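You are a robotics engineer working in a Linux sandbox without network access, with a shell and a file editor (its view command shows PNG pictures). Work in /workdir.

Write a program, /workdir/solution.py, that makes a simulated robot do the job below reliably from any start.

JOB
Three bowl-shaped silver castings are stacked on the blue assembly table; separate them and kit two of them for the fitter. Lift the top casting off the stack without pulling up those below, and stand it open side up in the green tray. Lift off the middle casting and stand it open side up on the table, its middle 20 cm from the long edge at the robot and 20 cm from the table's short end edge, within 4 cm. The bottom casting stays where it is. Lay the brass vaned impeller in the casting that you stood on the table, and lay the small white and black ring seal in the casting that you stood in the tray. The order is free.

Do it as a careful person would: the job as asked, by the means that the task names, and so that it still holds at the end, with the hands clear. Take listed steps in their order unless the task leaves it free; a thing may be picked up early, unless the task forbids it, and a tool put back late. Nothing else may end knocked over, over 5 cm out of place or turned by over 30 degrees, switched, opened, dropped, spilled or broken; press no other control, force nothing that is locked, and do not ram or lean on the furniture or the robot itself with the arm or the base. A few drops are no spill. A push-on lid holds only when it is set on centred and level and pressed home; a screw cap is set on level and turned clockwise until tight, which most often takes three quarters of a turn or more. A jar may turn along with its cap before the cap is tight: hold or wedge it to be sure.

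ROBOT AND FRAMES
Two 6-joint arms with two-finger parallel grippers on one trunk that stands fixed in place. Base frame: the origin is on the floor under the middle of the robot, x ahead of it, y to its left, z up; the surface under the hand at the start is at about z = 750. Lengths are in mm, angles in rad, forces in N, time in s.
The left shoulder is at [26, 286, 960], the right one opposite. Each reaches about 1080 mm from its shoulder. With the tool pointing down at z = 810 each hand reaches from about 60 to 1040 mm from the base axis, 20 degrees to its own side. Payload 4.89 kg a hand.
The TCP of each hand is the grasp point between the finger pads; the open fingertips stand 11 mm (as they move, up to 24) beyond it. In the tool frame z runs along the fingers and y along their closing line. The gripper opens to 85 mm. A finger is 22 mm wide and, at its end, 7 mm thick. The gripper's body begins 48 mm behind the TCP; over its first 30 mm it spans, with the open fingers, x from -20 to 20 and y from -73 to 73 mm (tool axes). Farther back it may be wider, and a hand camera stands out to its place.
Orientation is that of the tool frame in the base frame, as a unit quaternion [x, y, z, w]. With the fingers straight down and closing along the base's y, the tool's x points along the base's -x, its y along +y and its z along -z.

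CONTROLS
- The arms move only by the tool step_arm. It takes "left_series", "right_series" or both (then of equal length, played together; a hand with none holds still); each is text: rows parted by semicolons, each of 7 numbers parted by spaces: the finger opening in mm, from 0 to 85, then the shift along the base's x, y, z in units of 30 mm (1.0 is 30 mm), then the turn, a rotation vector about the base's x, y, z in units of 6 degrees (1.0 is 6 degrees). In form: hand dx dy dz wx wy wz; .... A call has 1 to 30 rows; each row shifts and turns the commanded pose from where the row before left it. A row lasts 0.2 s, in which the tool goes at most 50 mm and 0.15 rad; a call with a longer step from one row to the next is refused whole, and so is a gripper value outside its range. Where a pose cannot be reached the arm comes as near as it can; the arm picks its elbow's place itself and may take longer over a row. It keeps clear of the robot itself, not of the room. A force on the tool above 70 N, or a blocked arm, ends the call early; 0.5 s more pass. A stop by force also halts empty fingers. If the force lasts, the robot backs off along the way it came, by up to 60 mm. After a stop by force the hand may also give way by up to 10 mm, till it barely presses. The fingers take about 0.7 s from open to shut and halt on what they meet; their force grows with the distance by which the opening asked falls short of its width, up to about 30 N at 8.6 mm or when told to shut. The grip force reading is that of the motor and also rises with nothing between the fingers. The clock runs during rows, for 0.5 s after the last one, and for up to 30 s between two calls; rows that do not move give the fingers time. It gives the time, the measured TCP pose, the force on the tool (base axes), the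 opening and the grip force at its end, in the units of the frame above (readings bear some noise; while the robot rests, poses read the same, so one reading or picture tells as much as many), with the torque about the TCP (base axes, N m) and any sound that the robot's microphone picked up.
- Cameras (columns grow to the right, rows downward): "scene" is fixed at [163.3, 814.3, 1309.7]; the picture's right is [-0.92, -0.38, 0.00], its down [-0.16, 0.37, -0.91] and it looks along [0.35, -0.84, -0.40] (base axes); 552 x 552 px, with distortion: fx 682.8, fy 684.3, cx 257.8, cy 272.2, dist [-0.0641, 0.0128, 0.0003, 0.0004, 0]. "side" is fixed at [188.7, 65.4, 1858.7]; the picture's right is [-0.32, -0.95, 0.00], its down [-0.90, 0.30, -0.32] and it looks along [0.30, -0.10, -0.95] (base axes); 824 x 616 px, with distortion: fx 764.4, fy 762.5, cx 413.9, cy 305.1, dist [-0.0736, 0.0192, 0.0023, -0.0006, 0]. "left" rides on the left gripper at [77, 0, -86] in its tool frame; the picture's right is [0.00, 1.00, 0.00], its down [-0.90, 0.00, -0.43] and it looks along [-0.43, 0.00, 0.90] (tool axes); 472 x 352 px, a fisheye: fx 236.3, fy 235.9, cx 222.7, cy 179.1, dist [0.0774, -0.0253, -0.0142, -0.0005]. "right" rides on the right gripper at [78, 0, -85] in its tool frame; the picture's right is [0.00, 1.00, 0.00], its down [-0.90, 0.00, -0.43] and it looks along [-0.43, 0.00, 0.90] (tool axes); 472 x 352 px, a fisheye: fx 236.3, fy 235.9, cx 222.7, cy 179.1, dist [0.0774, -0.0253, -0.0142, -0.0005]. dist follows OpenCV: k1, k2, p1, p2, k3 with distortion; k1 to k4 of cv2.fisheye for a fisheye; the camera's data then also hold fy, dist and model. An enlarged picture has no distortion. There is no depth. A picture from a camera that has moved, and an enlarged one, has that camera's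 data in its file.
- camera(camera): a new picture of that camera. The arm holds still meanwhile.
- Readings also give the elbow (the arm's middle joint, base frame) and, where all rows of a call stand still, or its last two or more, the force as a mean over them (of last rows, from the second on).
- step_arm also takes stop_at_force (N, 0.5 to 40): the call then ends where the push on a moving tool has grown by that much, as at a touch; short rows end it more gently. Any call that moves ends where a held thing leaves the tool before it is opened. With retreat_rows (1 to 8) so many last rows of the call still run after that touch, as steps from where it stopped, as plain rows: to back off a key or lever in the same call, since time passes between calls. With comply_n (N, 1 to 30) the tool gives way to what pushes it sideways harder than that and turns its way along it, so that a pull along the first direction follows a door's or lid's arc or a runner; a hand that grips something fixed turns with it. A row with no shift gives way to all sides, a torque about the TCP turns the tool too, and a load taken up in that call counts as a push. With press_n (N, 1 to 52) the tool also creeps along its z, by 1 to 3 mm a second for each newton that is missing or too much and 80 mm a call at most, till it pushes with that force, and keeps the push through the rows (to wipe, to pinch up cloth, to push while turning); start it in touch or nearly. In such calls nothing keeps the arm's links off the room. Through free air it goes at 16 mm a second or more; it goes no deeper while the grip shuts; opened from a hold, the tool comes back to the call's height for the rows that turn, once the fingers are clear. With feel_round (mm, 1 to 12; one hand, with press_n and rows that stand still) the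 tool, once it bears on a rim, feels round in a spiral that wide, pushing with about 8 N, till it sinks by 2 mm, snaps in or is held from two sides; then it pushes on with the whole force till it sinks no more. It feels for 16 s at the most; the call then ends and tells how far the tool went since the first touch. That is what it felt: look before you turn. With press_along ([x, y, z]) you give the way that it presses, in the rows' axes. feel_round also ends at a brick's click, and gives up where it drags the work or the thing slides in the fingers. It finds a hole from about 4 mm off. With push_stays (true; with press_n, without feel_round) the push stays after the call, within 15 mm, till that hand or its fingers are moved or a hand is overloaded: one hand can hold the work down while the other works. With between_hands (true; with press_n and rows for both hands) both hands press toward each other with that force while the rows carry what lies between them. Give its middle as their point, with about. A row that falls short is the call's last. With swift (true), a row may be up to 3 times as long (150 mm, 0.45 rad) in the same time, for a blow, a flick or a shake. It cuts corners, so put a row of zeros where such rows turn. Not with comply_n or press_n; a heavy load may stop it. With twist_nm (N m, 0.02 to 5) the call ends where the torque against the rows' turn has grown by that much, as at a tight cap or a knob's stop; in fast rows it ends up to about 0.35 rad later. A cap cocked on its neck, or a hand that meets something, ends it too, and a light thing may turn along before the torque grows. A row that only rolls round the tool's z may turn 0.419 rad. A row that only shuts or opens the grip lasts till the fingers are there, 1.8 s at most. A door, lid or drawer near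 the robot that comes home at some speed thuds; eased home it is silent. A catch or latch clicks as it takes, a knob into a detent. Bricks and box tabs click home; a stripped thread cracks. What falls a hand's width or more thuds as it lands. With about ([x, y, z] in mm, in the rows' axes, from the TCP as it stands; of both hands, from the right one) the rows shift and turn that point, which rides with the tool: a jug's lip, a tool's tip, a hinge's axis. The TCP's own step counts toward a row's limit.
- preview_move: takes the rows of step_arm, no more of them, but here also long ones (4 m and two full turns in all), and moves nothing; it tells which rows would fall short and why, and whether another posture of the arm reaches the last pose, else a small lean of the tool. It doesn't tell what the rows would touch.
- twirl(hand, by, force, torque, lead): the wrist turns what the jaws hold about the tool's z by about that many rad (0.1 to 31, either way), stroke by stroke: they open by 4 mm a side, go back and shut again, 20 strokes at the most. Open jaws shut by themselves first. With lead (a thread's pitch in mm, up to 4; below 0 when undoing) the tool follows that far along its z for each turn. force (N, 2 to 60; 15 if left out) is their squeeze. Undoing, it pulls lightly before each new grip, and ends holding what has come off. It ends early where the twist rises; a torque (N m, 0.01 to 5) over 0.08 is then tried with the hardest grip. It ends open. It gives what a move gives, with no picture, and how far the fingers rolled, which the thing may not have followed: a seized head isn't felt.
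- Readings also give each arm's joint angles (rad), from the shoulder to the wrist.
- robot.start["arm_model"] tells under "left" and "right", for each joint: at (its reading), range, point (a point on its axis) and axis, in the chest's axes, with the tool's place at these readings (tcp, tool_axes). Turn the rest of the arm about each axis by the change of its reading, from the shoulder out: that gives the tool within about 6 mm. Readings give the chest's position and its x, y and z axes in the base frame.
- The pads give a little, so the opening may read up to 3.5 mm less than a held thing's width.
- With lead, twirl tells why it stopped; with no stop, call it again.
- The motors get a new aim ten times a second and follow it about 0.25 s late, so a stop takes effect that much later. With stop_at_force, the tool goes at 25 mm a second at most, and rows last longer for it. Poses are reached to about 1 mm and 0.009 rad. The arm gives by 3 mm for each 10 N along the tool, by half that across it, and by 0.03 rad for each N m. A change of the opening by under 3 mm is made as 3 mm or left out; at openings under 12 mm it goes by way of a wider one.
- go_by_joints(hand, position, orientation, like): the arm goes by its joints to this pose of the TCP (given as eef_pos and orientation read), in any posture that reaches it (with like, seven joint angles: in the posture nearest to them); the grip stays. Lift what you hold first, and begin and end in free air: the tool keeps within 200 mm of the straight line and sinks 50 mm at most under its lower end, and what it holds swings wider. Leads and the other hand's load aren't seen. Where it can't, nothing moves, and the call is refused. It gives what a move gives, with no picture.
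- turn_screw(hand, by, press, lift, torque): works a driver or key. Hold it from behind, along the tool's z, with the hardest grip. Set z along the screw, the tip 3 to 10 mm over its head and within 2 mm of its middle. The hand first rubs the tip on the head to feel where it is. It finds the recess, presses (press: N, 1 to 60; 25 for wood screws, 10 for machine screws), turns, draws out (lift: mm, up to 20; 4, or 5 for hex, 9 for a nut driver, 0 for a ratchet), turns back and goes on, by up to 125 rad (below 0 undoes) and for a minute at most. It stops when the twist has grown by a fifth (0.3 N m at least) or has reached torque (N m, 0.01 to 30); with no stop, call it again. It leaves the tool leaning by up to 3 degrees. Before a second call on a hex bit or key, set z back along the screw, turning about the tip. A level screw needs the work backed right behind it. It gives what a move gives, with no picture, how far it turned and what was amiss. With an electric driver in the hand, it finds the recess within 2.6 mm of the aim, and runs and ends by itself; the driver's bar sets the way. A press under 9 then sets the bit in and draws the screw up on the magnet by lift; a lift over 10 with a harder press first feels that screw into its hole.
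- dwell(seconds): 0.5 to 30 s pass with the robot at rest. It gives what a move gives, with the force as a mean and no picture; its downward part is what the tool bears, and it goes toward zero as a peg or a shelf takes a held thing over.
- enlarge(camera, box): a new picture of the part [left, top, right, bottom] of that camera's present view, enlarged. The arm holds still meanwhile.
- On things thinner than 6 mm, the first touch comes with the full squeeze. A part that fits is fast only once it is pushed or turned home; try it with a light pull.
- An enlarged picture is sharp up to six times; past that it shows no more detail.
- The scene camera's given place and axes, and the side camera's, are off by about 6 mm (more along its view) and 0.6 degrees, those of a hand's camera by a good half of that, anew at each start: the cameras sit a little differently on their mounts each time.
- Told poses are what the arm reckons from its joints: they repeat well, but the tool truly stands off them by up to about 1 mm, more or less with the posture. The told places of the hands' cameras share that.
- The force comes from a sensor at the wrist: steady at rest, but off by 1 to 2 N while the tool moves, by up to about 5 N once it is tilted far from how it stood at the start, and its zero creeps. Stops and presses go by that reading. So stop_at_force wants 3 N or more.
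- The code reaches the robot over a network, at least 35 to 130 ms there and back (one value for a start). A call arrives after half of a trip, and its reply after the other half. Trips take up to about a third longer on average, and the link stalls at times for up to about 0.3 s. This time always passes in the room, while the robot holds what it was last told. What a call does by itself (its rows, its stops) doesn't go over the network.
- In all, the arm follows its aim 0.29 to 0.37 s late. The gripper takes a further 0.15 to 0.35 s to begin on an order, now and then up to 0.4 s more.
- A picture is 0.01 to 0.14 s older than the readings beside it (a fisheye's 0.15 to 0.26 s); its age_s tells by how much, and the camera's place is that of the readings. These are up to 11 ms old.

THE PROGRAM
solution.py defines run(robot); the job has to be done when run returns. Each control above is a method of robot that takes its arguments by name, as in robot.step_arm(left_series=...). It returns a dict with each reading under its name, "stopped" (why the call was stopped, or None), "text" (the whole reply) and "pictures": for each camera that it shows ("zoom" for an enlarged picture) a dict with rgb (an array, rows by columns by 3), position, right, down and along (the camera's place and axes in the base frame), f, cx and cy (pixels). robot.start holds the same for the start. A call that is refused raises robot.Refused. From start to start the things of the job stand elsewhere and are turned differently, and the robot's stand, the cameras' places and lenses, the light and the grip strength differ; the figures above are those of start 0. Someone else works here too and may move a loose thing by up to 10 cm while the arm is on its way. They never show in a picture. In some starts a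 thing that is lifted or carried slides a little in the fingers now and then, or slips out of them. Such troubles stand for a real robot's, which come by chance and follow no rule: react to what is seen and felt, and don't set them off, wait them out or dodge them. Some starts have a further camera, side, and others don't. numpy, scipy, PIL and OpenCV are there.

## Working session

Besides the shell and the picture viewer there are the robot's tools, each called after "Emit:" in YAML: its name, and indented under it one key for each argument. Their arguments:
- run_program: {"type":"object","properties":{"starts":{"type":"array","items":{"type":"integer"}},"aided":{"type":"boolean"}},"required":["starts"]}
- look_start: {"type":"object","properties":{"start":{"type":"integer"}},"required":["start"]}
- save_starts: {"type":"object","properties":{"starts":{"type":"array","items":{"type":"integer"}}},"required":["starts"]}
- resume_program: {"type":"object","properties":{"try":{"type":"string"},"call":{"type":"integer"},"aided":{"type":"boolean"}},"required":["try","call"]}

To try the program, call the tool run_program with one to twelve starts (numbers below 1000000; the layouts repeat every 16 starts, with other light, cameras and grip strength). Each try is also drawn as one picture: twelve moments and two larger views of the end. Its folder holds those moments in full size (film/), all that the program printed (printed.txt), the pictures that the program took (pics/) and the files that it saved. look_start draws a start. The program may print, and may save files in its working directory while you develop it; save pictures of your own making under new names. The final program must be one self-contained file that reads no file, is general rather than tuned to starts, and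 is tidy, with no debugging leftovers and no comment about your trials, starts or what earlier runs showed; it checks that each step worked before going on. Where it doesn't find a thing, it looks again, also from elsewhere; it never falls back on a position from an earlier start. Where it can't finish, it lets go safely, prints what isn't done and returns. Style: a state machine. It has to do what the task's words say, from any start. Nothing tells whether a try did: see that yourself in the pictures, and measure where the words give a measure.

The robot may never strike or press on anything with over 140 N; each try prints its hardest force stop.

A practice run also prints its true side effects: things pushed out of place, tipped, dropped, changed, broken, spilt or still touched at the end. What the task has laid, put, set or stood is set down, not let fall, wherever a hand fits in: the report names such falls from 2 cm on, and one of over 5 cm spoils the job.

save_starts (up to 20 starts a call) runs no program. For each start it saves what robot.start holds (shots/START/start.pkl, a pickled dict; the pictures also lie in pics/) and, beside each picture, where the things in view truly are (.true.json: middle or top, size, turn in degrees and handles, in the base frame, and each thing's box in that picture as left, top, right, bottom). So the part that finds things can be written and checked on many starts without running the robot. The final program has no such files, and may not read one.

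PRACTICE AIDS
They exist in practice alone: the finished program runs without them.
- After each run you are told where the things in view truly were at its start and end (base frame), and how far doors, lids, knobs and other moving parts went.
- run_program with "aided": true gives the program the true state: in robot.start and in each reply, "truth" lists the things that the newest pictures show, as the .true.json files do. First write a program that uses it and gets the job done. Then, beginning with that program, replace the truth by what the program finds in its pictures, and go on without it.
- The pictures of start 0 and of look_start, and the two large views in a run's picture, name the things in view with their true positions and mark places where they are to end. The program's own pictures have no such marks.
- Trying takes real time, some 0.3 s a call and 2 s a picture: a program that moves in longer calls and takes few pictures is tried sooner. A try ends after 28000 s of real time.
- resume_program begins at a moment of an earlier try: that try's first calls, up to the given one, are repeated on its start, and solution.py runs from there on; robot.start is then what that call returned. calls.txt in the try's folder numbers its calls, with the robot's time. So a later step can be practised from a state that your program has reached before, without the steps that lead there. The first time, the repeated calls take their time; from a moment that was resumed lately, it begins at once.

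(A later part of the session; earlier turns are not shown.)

```bash
cd /workdir && cat src/b_vision.py
```

```text
# ------------------------------------------------------------------------------------------ vision

class View:
    """One picture with its camera's geometry, its colour masks and the pixels that can be trusted."""

    def __init__(self, picture, tool=None):
        self.origin = np.array(picture["position"], float)
        self.axes = np.array([picture[key] for key in ("right", "down", "along")], float)
        self.focal = np.array([picture["f"], picture.get("fy", picture["f"])], float)
        self.middle = np.array([picture["cx"], picture["cy"]], float)
        self.fisheye = picture.get("model") == "fisheye"
        self.dist = np.array(picture.get("dist", np.zeros(5)), float)
        self.rgb = cv2.GaussianBlur(np.asarray(picture["rgb"], np.float32), (0, 0), 0.8)
        self.size = np.array(self.rgb.shape[1::-1])
        self.clear = self._clear_pixels(tool)
        red, green, blue = np.moveaxis(self.rgb / (self.rgb.sum(2, keepdims=True) + 20), 2, 0)
        self.green = (green - np.maximum(red, blue) > 0.05) & self.clear
        self.blue = (blue - red > 0.14) & (blue > green) & self.clear
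        self.brass = (red - blue > 0.14) & (green - blue > 0.08) & self.clear

    def _clear_pixels(self, tool):
        """Masks out the lens's dark corners and, for a hand camera, the hand's own gripper."""
        columns, rows = np.meshgrid(np.arange(1.5, self.size[0], 4), np.arange(1.5, self.size[1], 4))
        rays = self.rays(np.column_stack([columns.ravel(), rows.ravel()]))
        hidden = rays @ self.axes[2] < 0.5
        if tool is not None:
            position, frame, boxes = tool
            origin, rays = (self.origin - position) @ frame, rays @ frame + 1e-9
            for corners in boxes:
                for side in (1, -1):
                    spans = (corners[:, None] * [1, side, 1] - origin) / rays
                    hidden |= np.maximum(spans.min(0).max(1), 0) < spans.max(0).min(1)
        hidden = cv2.dilate(hidden.reshape(columns.shape).astype(np.uint8), np.ones((5, 5), np.uint8))
        clear = cv2.resize(hidden, tuple(map(int, self.size)), interpolation=cv2.INTER_NEAREST) == 0
        clear[[0, 1, -2, -1]] = clear[:, [0, 1, -2, -1]] = False
        return clear

    def project(self, points):
        local = (points - self.origin) @ self.axes.T
        xy, depth, k = local[..., :2], local[..., 2:], self.dist
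        if self.fisheye:
            radius = np.hypot(xy[..., :1], xy[..., 1:]) + 1e-9
            angle = np.minimum(np.arctan2(radius, depth), 1.4)
            a2 = angle * angle
            xy = xy * (angle * (1 + a2 * (k[0] + a2 * (k[1] + a2 * (k[2] + a2 * k[3])))) / radius)
        else:
            xy = np.clip(xy / np.maximum(depth, 1.0), -1.2, 1.2)
            r2 = (xy * xy).sum(-1, keepdims=True)
            skew = k[[3, 2]]
            xy = xy * (1 + r2 * (k[0] + r2 * (k[1] + r2 * k[4])) + 2 * (xy @ skew)[..., None]) + r2 * skew
        return self.middle + self.focal * xy

    def rays(self, pixels):
        xy = ((np.asarray(pixels, float) - self.middle) / self.focal).reshape(-1, 1, 2)
        undistort = cv2.fisheye.undistortPoints if self.fisheye else cv2.undistortPoints
        xy = undistort(xy, np.eye(3), self.dist).reshape(-1, 2)
        return unit(np.column_stack([xy, np.ones(len(xy))]) @ self.axes)

    def on_level(self, pixels, z):
        """Where the pixels' rays meet the level plane at height z."""
        rays = self.rays(pixels)
        return self.origin + rays * ((z - self.origin[2]) / np.minimum(rays[:, 2:], -1e-3))

    def pick(self, image, pixels):
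        index = np.clip(pixels + 0.5, 0, self.size - 1).astype(int)
        return image[index[..., 1], index[..., 0]]

    def sample(self, pixels):
        grid = pixels.reshape(-1, pixels.shape[-2], 2).astype(np.float32)
        colours = cv2.remap(self.rgb, grid, None, cv2.INTER_LINEAR, borderMode=cv2.BORDER_REPLICATE)
        return colours.reshape(pixels.shape[:-1] + (3,))

    def border(self, inside, outside):
        """The pixels on the edge of one mask that have the other mask just beyond them."""
        edge = inside & (cv2.erode(inside.astype(np.uint8), np.ones((3, 3), np.uint8)) == 0)
        soft = cv2.GaussianBlur(inside.astype(np.float32), (0, 0), 2.0)
        pixels = np.argwhere(edge)[:, ::-1].astype(float)
        outward = -unit(np.stack(np.gradient(soft)[::-1], -1)[edge])
        keep = self.pick(outside, pixels + 3 * outward) & self.pick(outside, pixels + 5 * outward)
        return (pixels + 0.5 * outward)[keep], outward[keep]


def blobs(mask, smallest, bridge=3):
    """The connected parts of a mask, with their holes filled, as contours; the largest first."""
    closed = cv2.morphologyEx(mask.astype(np.uint8), cv2.MORPH_CLOSE, np.ones((bridge, bridge), np.uint8))
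    contours = cv2.findContours(closed, cv2.RETR_EXTERNAL, cv2.CHAIN_APPROX_NONE)[0]
    return sorted((c for c in contours if cv2.contourArea(c) >= smallest), key=cv2.contourArea, reverse=True)


def filled(contours, shape):
    return cv2.drawContours(np.zeros(shape, np.uint8), contours, -1, 1, cv2.FILLED) > 0


def find_camera_error(view, position, frame):
    """How far a hand camera's told place is off, in the tool's axes, by where it sees the open fingertips."""
    sides = np.diff(FINGERTIP_OUTLINE, axis=0)
    edges = np.array([FINGERTIP_OUTLINE[:-1] + share * sides + [0 * sides, unit(sides)] for share in np.linspace(0.15, 0.85, 6)])
    points, ahead = (position + np.vstack([*edges[:, end], *edges[:, end] * [1, -1, 1]]) @ frame.T for end in (0, 1))
    normals = unit(view.project(ahead) - view.project(points))[:, ::-1] * [1, -1]
    error = np.zeros(3)
    for reach, spacing in ((15.0, 1.0), (1.0, 0.25)):
        errors = error + lattice([-reach] * 3, [reach] * 3, spacing)
        pixels = view.project(points + (errors @ frame.T)[:, None])
        left, right = view.sample(pixels + normals), view.sample(pixels - normals)
        contrast = np.linalg.norm(left - right, axis=-1) / ((left + right).mean(-1) + 60)
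        error = errors[np.sqrt(contrast).sum(1).argmax()]
    return error


def find_table_corner(views):
    """The corner where the table's edge at the robot meets its short end, and the table's yaw."""
    points, outwards, tops = [], [], []
    for view in views:
        table = filled(blobs(view.blue, 1500, 7), view.blue.shape)
        pixels, outward = view.border(table, view.clear & ~table & ~view.green)
        if len(pixels):
            points.append(view.on_level(pixels, TABLE_Z))
            outwards.append(unit(view.on_level(pixels + outward, TABLE_Z) - points[-1]))
            tops.append(view.on_level(np.argwhere(table)[::40, ::-1], TABLE_Z))
    if not points:
        return None
    points, outwards, tops = np.vstack(points), np.vstack(outwards), np.vstack(tops)
    near = np.linalg.norm(points[:, :2], axis=1) < 1100

    def edge(inward):
        offsets = points[near & (outwards @ inward < -0.85)] @ inward
        offsets = offsets[offsets < np.percentile(tops @ inward, 2) + 15]
        if not len(offsets):
            return 0, 0.0
        votes = np.abs(offsets[:, None] - offsets[::3]) < 4
        best = votes[:, votes.sum(0).argmax()]
        return int(best.sum()), float(offsets[best].mean())

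    trials = [(edge(heading(yaw)), edge(heading(yaw + np.pi / 2)), yaw) for yaw in np.radians(np.arange(-30, 30, 0.5))]
    (long_votes, ahead), (end_votes, aside), yaw = max(trials, key=lambda t: t[0][0] + t[1][0])
    if min(long_votes, end_votes) < 50:
        return None
    return at_height(ahead * heading(yaw) + aside * heading(yaw + np.pi / 2), TABLE_Z), yaw


def find_tray(views):
    """Fits the tray's box so that the rays along its green outline just graze it."""
    levels = np.linspace(0, 1, 5)
    halves = TRAY_HALF - TRAY_LIP * (1 - levels)[:, None, None]
    traces, on_outline, errors = [], [], []
    for view in views:
        green = filled(blobs(view.green, 500), view.green.shape)
        border = view.border(green, view.clear & ~green & (view.rgb[..., 2] > 1.15 * view.rgb[..., 0]))[0][::3]
        pixels = np.vstack([border, np.argwhere(green)[::97, ::-1]])
        if len(border):
            trace = np.stack([view.on_level(pixels, TABLE_Z + TRAY_HEIGHT * level) for level in levels])
            traces.append(trace[..., :2])
            on_outline.append(np.arange(len(pixels)) < len(border))
            errors.append(2 + 0.007 * ((trace[2] - view.origin) ** 2).sum(1) / (view.origin[2] - trace[2, :, 2]))
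    if not traces:
        return None
    traces, on_outline, errors = np.concatenate(traces, 1), np.concatenate(on_outline), np.concatenate(errors)

    def local(pose):
        cos, sin = np.cos(pose[2]), np.sin(pose[2])
        return (traces - pose[:2]) @ np.array([[cos, -sin], [sin, cos]])

    def misfit(pose):
        beyond = (np.abs(local(pose)) - halves).max(-1).min(0) / errors
        return np.where(on_outline, beyond, np.maximum(beyond, 0))

    middle = np.median(traces[2], axis=0)
    shifts = np.arange(-120, 121, 20)
    seeds = [np.array([middle[0] + dx, middle[1] + dy, yaw])
             for dx in shifts for dy in shifts for yaw in np.radians(np.arange(0, 180, 10))]
    seeds.sort(key=lambda pose: np.minimum(np.abs(misfit(pose)), 6).sum())
    fits = [least_squares(misfit, seed, loss="cauchy", f_scale=0.7, x_scale=[1, 1, 0.01]) for seed in seeds[:12]]
    pose = min(fits, key=lambda fit: fit.cost).x
    grazing = on_outline & (np.abs(misfit(pose)) < 1.5)
    on_end = (np.abs(local(pose)[-1]) - TRAY_HALF).argmax(1) == 0
    if grazing.sum() < 0.55 * on_outline.sum() or min((grazing & on_end).sum(), (grazing & ~on_end).sum()) < 10:
        return None
    return Tray(at_height(pose, TABLE_Z), float(pose[2]))


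def rim_circles(centre, axis, count):
    spokes = hoop(axis, count)
    return centre + np.stack([RIM_OUTER * spokes, RIM_INNER * spokes])


def rim_edges(view, pixels, reach):
    """For each point of the projected circles: its normal, and the offset to the likeliest edge."""
    along = unit(np.roll(pixels, -1, 1) - np.roll(pixels, 1, 1))
    normals = along[..., ::-1] * [1, -1]
    steps = np.arange(-reach, reach + 0.1, 0.5)
    colours = view.sample(pixels[..., None, :] + normals[..., None, :] * steps[:, None])
    slope = np.linalg.norm(colours[..., 2:, :] - colours[..., :-2, :], axis=-1) / (colours[..., 1:-1, :].mean(-1) + 30)
    middle = slope[..., 1:-1]
    peaks = (middle >= slope[..., 2:]) & (middle > slope[..., :-2]) & (middle > 0.035)
    merit = peaks * np.sqrt(middle) * np.exp(-(steps[2:-2] / reach) ** 2)
    return normals, steps[2:-2][merit.argmax(-1)], merit.max(-1) > 0


def refine_rim(views, rim, reaches=(7, 5, 4, 3, 3)):
    """Draws the flange's two circles onto the pictures' edges and scores how well they lie there.

    Each picture may shift a little, which takes up the error in its camera's told place."""
    spokes = hoop(rim.axis, 4)[:2]

    def circles(x):
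        points = rim_circles(rim.centre + x[:3], unit(rim.axis + x[3:5] @ spokes / RIM_OUTER), 72)
        return [view.project(points) + shift for view, shift in zip(views, x[5:].reshape(-1, 2))]

    x = np.zeros(5 + 2 * len(views))
    prior = np.diag([0.02] * 5 + [1.0] * (len(x) - 5))
    for reach in reaches:
        now = circles(x)
        nudged = [circles(x + step) for step in 0.1 * np.eye(len(x))]
        rows, targets = [prior], [-prior @ x]
        for i, view in enumerate(views):
            normals, offsets, found = rim_edges(view, now[i], reach)
            found &= view.pick(view.clear, now[i])
            weight = 1 / np.sqrt(1 + (offsets[found] / (0.3 * reach)) ** 2)
            slopes = np.stack([((n[i] - now[i]) * normals).sum(-1)[found] / 0.1 for n in nudged], -1)
            rows.append(slopes * weight[:, None])
            targets.append(offsets[found] * weight)
        x = x + np.linalg.lstsq(np.vstack(rows), np.concatenate(targets), rcond=None)[0]

    result = Rim(rim.centre + x[:3], unit(rim.axis + x[3:5] @ spokes / RIM_OUTER))
    hits = seen = 0
    for view, pixels in zip(views, circles(x)):
        if unit(view.origin - result.centre) @ result.axis > 0.3:
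            _, offsets, found = rim_edges(view, pixels, 3)
            flange = pixels.mean(0)
            visible = view.pick(view.clear, pixels)
            grey = ~view.pick(view.blue | view.green, flange)
            hits += (found & visible & grey & (np.abs(offsets) <= 1)).sum()
            seen += visible.sum()
    result.score = hits / max(seen, 80)
    return result


def edge_distances(view):
    """For eight directions, each pixel's distance to the nearest edge that runs that way."""
    image = np.clip(90 * np.log((view.rgb + 30) / 30), 0, 255).astype(np.uint8)
    edges = (cv2.Canny(image, 14, 30, L2gradient=True) > 0) & view.clear
    dx, dy = (cv2.Sobel(image, cv2.CV_32F, *order) for order in ((1, 0), (0, 1)))
    runs = 0.5 * np.arctan2(2 * (dx * dy).sum(2), (dx * dx - dy * dy).sum(2)) + np.pi / 2
    return np.stack([cv2.distanceTransform((~edges | (np.cos(2 * (runs - way)) < 0.7)).astype(np.uint8), cv2.DIST_L2, 3)
                     for way in np.arange(8) * np.pi / 8], -1)


def match_rims(views, axes, centres, spacing):
    """Tries each axis with its row of centres on the pictures' edges and refines the likeliest poses.

    Gives the rims that were found, the clearest first."""
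    merit = np.zeros(centres.shape[:2])
    for view in views:
        distances = edge_distances(view)
        coloured = view.blue | view.green
        for row, axis, middles in zip(merit, axes, centres):
            pixels = view.project(rim_circles(np.zeros(3), axis, 16)[:, None] + middles[:, None])
            along = np.roll(pixels, -1, 2) - np.roll(pixels, 1, 2)
            ways = np.round(np.arctan2(along[..., 1], along[..., 0]) * 8 / np.pi).astype(int) % 8
            index = np.clip(pixels + 0.5, 0, view.size - 1).astype(int)
            slack = 0.9 * spacing * view.focal[0] / np.linalg.norm(middles - view.origin, axis=1)[:, None]
            closeness = np.maximum(1 - distances[index[..., 1], index[..., 0], ways] / slack, 0)
            score = closeness.mean((0, 2)) - 0.5 * view.pick(coloured, pixels.mean(0)).mean(1)
            row += score * np.clip(unit(view.origin - middles) @ axis, 0, 0.7)

    seeds = []
    for a, c in zip(*np.unravel_index(np.argsort(-merit, axis=None)[:1500], merit.shape)):
        seed = Rim(centres[a, c], axes[a])
        if len(seeds) < 30 and all(max(np.linalg.norm(seed.centre - other.centre),
                                       50 * np.linalg.norm(seed.axis - other.axis)) > 1.55 * spacing for other in seeds):
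            seeds.append(seed)
    rims = []
    for rim in sorted((refine_rim(views, seed) for seed in seeds), key=lambda r: -r.score):
        if all(np.linalg.norm(rim.centre - other.centre) > 100 for other in rims):
            rims.append(rim)
    return rims


def find_rims(views, low, high, steepest=STEEP):
    """The castings whose rims have their middles in a box and tilt by no more than steepest."""
    centres = lattice(low, high, 9.0)
    patch = np.vstack([np.zeros(3), 40 * hoop(UP, 6)])
    grey_votes = np.zeros(len(centres))
    for view in views:
        pixels = view.project(centres[:, None] + patch)
        coloured = view.pick(view.blue | view.green, pixels)
        grey_votes += (view.pick(view.clear, pixels) & ~coloured).sum(1) - 3 * coloured.sum(1)
    order = np.argsort(-grey_votes)[:2500]
    centres = centres[order[grey_votes[order] >= 5]]
    if not len(centres):
        return []
    axes = np.vstack([UP] + [np.cos(tilt) * UP + np.sin(tilt) * hoop(UP, int(36 * np.sin(tilt)))
                             for tilt in np.radians(np.arange(10, np.degrees(steepest) + 5, 10))])
    return match_rims(views, axes, np.broadcast_to(centres, (len(axes), *centres.shape)), 9.0)


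def track_rim(view, rim, pivot=None, swings=Rotation.identity(1), reach=16.0):
    """A casting that may have shifted a little, and swung about a pivot in one of the given ways."""
    seen = refine_rim([view], rim)
    if seen.score > 0.85:
        return seen
    pivot = rim.centre if pivot is None else pivot
    centres = pivot + swings.apply(rim.centre - pivot)[:, None] + lattice([-reach] * 3, [reach] * 3, 4.0)
    return max(match_rims([view], swings.apply(rim.axis.copy()), centres, 4.0) + [seen], key=lambda r: r.score)


def find_impellers(view, support):
    """The middles of the brass discs of the impeller's size that lie on a level."""
    found = []
    for contour in blobs(view.brass, 40, 5):
        outline = view.on_level(cv2.convexHull(contour)[:, 0], support + 4)[:, :2].astype(np.float32)
        middle, radius = cv2.minEnclosingCircle(outline)
        if 25 < radius < 38 and cv2.contourArea(outline) > 0.6 * np.pi * radius ** 2:
            found.append((at_height(middle, support), 1 - abs(radius - 30) / 20))
    return sorted(found, key=lambda f: -f[1])


def find_upright_seals(view, support):
    """The middles of the small white rings with a dark bore that stand on a level."""
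    pixels = np.argwhere(view.clear)[:, ::-1]
    white = view.rgb.min(2)
    pixels = pixels[view.pick(cv2.dilate(white, np.ones((25, 25), np.uint8)) > 1.3 * white + 20, pixels)]
    if not len(pixels):
        return []
    centres = view.on_level(pixels, support + 18)
    centres = centres[np.linalg.norm(centres - view.origin, axis=1) < 1500]
    spokes = hoop(UP, 12)
    ring, bore, outside = (view.pick(white, view.project(centres[:, None] + r * spokes)) for r in (9.0, 2.5, 16.5))
    bright = np.sort(ring, axis=1)[:, 1]
    contrast = (bright - np.maximum(bore.mean(1), np.sort(outside, axis=1)[:, 8])) / (bright + 30)
    found = []
    for i in np.argsort(-contrast)[:300]:
        if contrast[i] > 0.12 and all(flat_distance(centres[i], other) > 25 for other, _ in found):
            peak = (np.linalg.norm(centres - centres[i], axis=1) < 5) & (contrast > 0.8 * contrast[i])
            found.append((at_height(centres[peak].mean(0), support), float(contrast[i])))
    return found


def find_tumbled_seals(view, support):
    """The middles of the partly black, colourless specks of the seal's size on blue or green ground."""
    ground = view.blue | view.green
    value = view.rgb.max(2)
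    speckled = (view.clear & ~ground & ~view.brass).astype(np.uint8)
    labels, stats = cv2.connectedComponentsWithStats(cv2.morphologyEx(speckled, cv2.MORPH_CLOSE, np.ones((3, 3), np.uint8)))[1:3]
    found = []
    for label in np.flatnonzero((stats[:, cv2.CC_STAT_AREA] > 30) & (stats[:, cv2.CC_STAT_AREA] < 4000)):
        pixels = np.argwhere(labels == label)[:, ::-1]
        outline = view.on_level(cv2.convexHull(pixels)[:, 0], support + 11)[:, :2].astype(np.float32)
        middle, radius = cv2.minEnclosingCircle(outline)
        around = view.project(at_height(middle, support + 11) + (radius + 8) * hoop(UP, 24))
        if (10 < radius < 22 and cv2.contourArea(outline) > 0.5 * np.pi * radius ** 2 and view.pick(ground, around).mean() > 0.6
                and np.percentile(view.pick(value, pixels), 10) < 0.55 * np.median(view.pick(value, around))):
            found.append((at_height(middle, support), 0.1))
    return found


def find_seals(view, support):
    return find_upright_seals(view, support) + find_tumbled_seals(view, support)


def on_floor(sightings, rim):
    return [(foot, score) for foot, score in sightings if flat_distance(foot, rim.floor) < RIM_INNER - 10]


def find_seals_inside(view, rim):
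    """The seal on a casting's floor: as a white ring or, where the floor is as bright, by its dark lines."""
    def disc(centre, radius):
        return filled([view.project(centre + radius * hoop(rim.axis, 36)).round().astype(np.int32)], view.clear.shape)

    if rings := on_floor(find_upright_seals(view, rim.floor[2]), rim):
        return rings
    brightness = view.rgb.mean(2)
    smooth = cv2.morphologyEx(brightness, cv2.MORPH_CLOSE, cv2.getStructuringElement(cv2.MORPH_ELLIPSE, (13, 13)))
    near_brass = cv2.dilate(view.brass.astype(np.uint8), np.ones((11, 11), np.uint8)) > 0
    open_floor = disc(rim.floor, 48) & disc(rim.centre, 50) & view.clear & ~near_brass
    darkness = open_floor * (smooth - brightness) / (smooth + 40)
    if (darkness > 0.27).sum() < 8:
        return []
    marks = view.on_level(np.argwhere(darkness > 0.16)[:, ::-1], rim.floor[2] + 14)
    darkest = view.on_level(np.argwhere(darkness == darkness.max())[:1, ::-1], rim.floor[2] + 14)
    marks = marks[np.linalg.norm(marks - darkest, axis=1) < 30]
    return [(at_height(cv2.minEnclosingCircle(marks[:, :2].astype(np.float32))[0], rim.floor[2]), 0.2)]


def find_impellers_inside(view, rim):
    return on_floor(find_impellers(view, rim.floor[2]), rim)
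```

```bash
cd /workdir && cat src/c_hand.py
```

```text
# ------------------------------------------------------------------------------------------ motion

class Setback(Exception):
    """A step did not turn out as it should."""


@dataclass
class Part:
    """A small round part: its size, how it is found, where its foot was last seen and, while it is
    held, where its foot is in the tool's frame."""
    radius: float
    height: float
    opening: float
    find: object
    find_inside: object
    foot: object = None
    hold: object = None

    @property
    def squeeze(self):
        """The opening that gives the full grip and yet keeps empty fingers off the table."""
        return 0.0 if self.radius < 20 else 2 * self.radius - 14

    def grip_point(self, foot, frame, hold=None):
        """Where the TCP is when it holds the part with its foot here; leaning fingers stay higher."""
        return foot - frame @ (self.hold if hold is None else hold) + 11 * abs(frame[2, 0]) * UP

    def outline(self):
        return np.vstack([self.foot + self.height * UP + r * hoop(UP, 24) for r in (self.radius, self.radius / 2)])


class Hand:
    """One arm with its gripper and camera. The load is a Part, or a Rim in the tool's frame."""

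    def __init__(self, robot, side):
        self.robot, self.side = robot, side
        self.reading = robot.start
        self.opening = WIDE_OPEN
        self.load = self.camera_error = None
        self.wary = False

    @property
    def position(self):
        return np.array(self.reading[f"{self.side}_eef_pos"], float)

    @property
    def frame(self):
        return Rotation.from_quat(self.reading[f"{self.side}_orientation"]).as_matrix()

    @property
    def gap(self):
        return float(self.reading[f"{self.side}_finger_gap"])

    @property
    def holding(self):
        return self.load is not None and self.gap > self.opening + 4

    def boxes(self, opening=None):
        """The gripper's boxes, with one more in front for a part that it holds."""
        boxes = gripper_boxes(min(self.gap, WIDE_OPEN) if opening is None else opening)
        if isinstance(self.load, Part):
            radius, reach = self.load.radius + abs(self.load.hold[0]), self.load.hold[2]
            boxes = np.vstack([[[[-radius, 0, reach - self.load.height], [radius, radius, reach]]], boxes])
        return boxes

    def look(self):
        """A picture from the hand's camera. The first one, taken with open fingers, tells its true place."""
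        picture = self.robot.camera(camera=self.side)["pictures"][self.side]
        if self.camera_error is None:
            self.camera_error = find_camera_error(View(picture), self.position, self.frame)
        origin = picture["position"] - self.frame @ self.camera_error
        return View({**picture, "position": origin}, (self.position, self.frame, self.boxes()[:-2]))

    def clearance(self, position, frame, cloud, opening=None):
        """The least distance from the gripper and its load, at this pose, to a cloud of points."""
        local = (cloud - position) @ frame
        local = local[np.linalg.norm(local, axis=1) < 300]
        if not len(local):
            return 100.0
        folded = np.column_stack([local[:, 0], np.abs(local[:, 1]), local[:, 2]])[:, None]
        boxes = self.boxes(opening)
        least = np.linalg.norm(folded - np.clip(folded, boxes[:, 0], boxes[:, 1]), axis=2).min()
        if isinstance(self.load, Rim):
            height = (local - self.load.base) @ self.load.axis
            radial = np.linalg.norm(np.cross(local - self.load.base, self.load.axis), axis=1)
            radius = np.where(height > CASTING_HEIGHT - 20, RIM_OUTER, BODY_RADIUS)
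            least = min(least, np.hypot(np.maximum(radial - radius, 0), np.maximum(-height, 0)).min())
        return float(least)

    def _play(self, steps, **options):
        """Plays rows of (shift, turn); gives the reason if the robot stopped early."""
        rows = [" ".join(f"{v:.4f}" for v in (self.opening, *(shift / 30), *(np.degrees(turn) / 6)))
                for shift, turn in steps]
        for first in range(0, len(rows), 30):
            series = {f"{self.side}_series": "; ".join(rows[first:first + 30])}
            self.reading = self.robot.step_arm(**series, **options)
            if self.reading["stopped"]:
                return self.reading["stopped"]
        return None

    def _rest(self, rows):
        return [(np.zeros(3), np.zeros(3))] * rows

    def settle(self):
        self._play(self._rest(3))

    def set_opening(self, opening):
        opening = float(min(opening, WIDE_OPEN))
        if opening != self.opening:
            self.opening = opening
            self.settle()

    def upward_force(self):
        self.settle()
        return self.reading.get(f"{self.side}_mean force", self.reading[f"{self.side}_contact_force"])[2]

    def glide(self, poses, stride=None):
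        """Goes through a list of (position, frame), easing in and out, and comes to rest. A hand that
        has once run into something is wary: it goes slowly from then on, and stops at a light push."""
        stride, turn_stride = stride or (22.0 if self.load else 40.0), 0.07 if self.load else 0.12
        positions = np.array([self.position] + [pose[0] for pose in poses])
        frames = Rotation.from_matrix([self.frame] + [pose[1] for pose in poses])
        lengths = np.maximum(np.linalg.norm(np.diff(positions, axis=0), axis=1) / stride,
                             (frames[1:] * frames[:-1].inv()).magnitude() / turn_stride)
        marks = np.concatenate([[0], np.cumsum(lengths + 1e-6)])
        count = int(np.ceil(marks[-1])) + 2
        pace = np.cumsum(np.minimum(1, np.minimum(np.arange(1, count + 1), np.arange(count, 0, -1)) / 3))
        times = np.concatenate([[0], pace / pace[-1]]) * marks[-1]
        way = np.column_stack([np.interp(times, marks, column) for column in positions.T])
        turns = Slerp(marks, frames)(times)
        steps = list(zip(np.diff(way, axis=0), (turns[1:] * turns[:-1].inv()).as_rotvec()))
        if stopped := self._play(steps + self._rest(1), **({"stop_at_force": 15.0} if self.wary else {})):
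            self.wary |= self.holding or not self.load
            raise Setback(stopped)
        short, askew = positions[-1] - self.position, (frames[-1] * Rotation.from_matrix(self.frame).inv()).as_rotvec()
        if np.linalg.norm(short) > 8 or np.linalg.norm(askew) > 0.08:
            self._play([(-short / 20, -askew / 20)] * 20)  # takes the commanded pose back to where the hand is
            raise Setback(f"the {self.side} hand did not get to {positions[-1].round()}")

    def shift(self, offset, stride=None):
        self.glide([(self.position + offset, self.frame)], stride)

    def feel(self, target, force=4.0, stride=2.5):
        """Goes slowly and straight toward a point; tells whether it met something on the way."""
        offset = target - self.position
        count = int(np.ceil(np.linalg.norm(offset) / stride + 1e-6))
        return bool(self._play([(offset / count, np.zeros(3))] * count, stop_at_force=force))

    def travel(self, position, frame, cloud):
        """Goes to a pose on a low arc that keeps the gripper and its load clear of the cloud."""
        pivot = self.load.base if isinstance(self.load, Rim) else np.zeros(3)
        start, end = self.position + self.frame @ pivot, position + frame @ pivot
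        first_yaw, last_yaw = yaw_of(self.frame), yaw_of(frame)
        shares = np.linspace(0, 1, 3 + int(max(flat_distance(start, end) / 15, abs(last_yaw - first_yaw) / 0.15)))
        frames = [tool_frame(first_yaw + s * (last_yaw - first_yaw), (1 - s) * self.frame[:, 2] + s * frame[:, 2])
                  for s in shares]
        points = start + shares[:, None] * (end - start)
        for point, axes in zip(points, frames):
            while self.clearance(point - axes @ pivot, axes, cloud) < TRAVEL_MARGIN:
                point[2] += 5
        heights = points[:, 2].copy()
        for i in range(len(points)):
            for j in range(i + 2, len(points)):
                points[i:j + 1, 2] = np.maximum(points[i:j + 1, 2], np.linspace(heights[i], heights[j], j - i + 1))
        self.glide([(point - axes @ pivot, axes) for point, axes in zip(points, frames)] + [(position, frame)])
```

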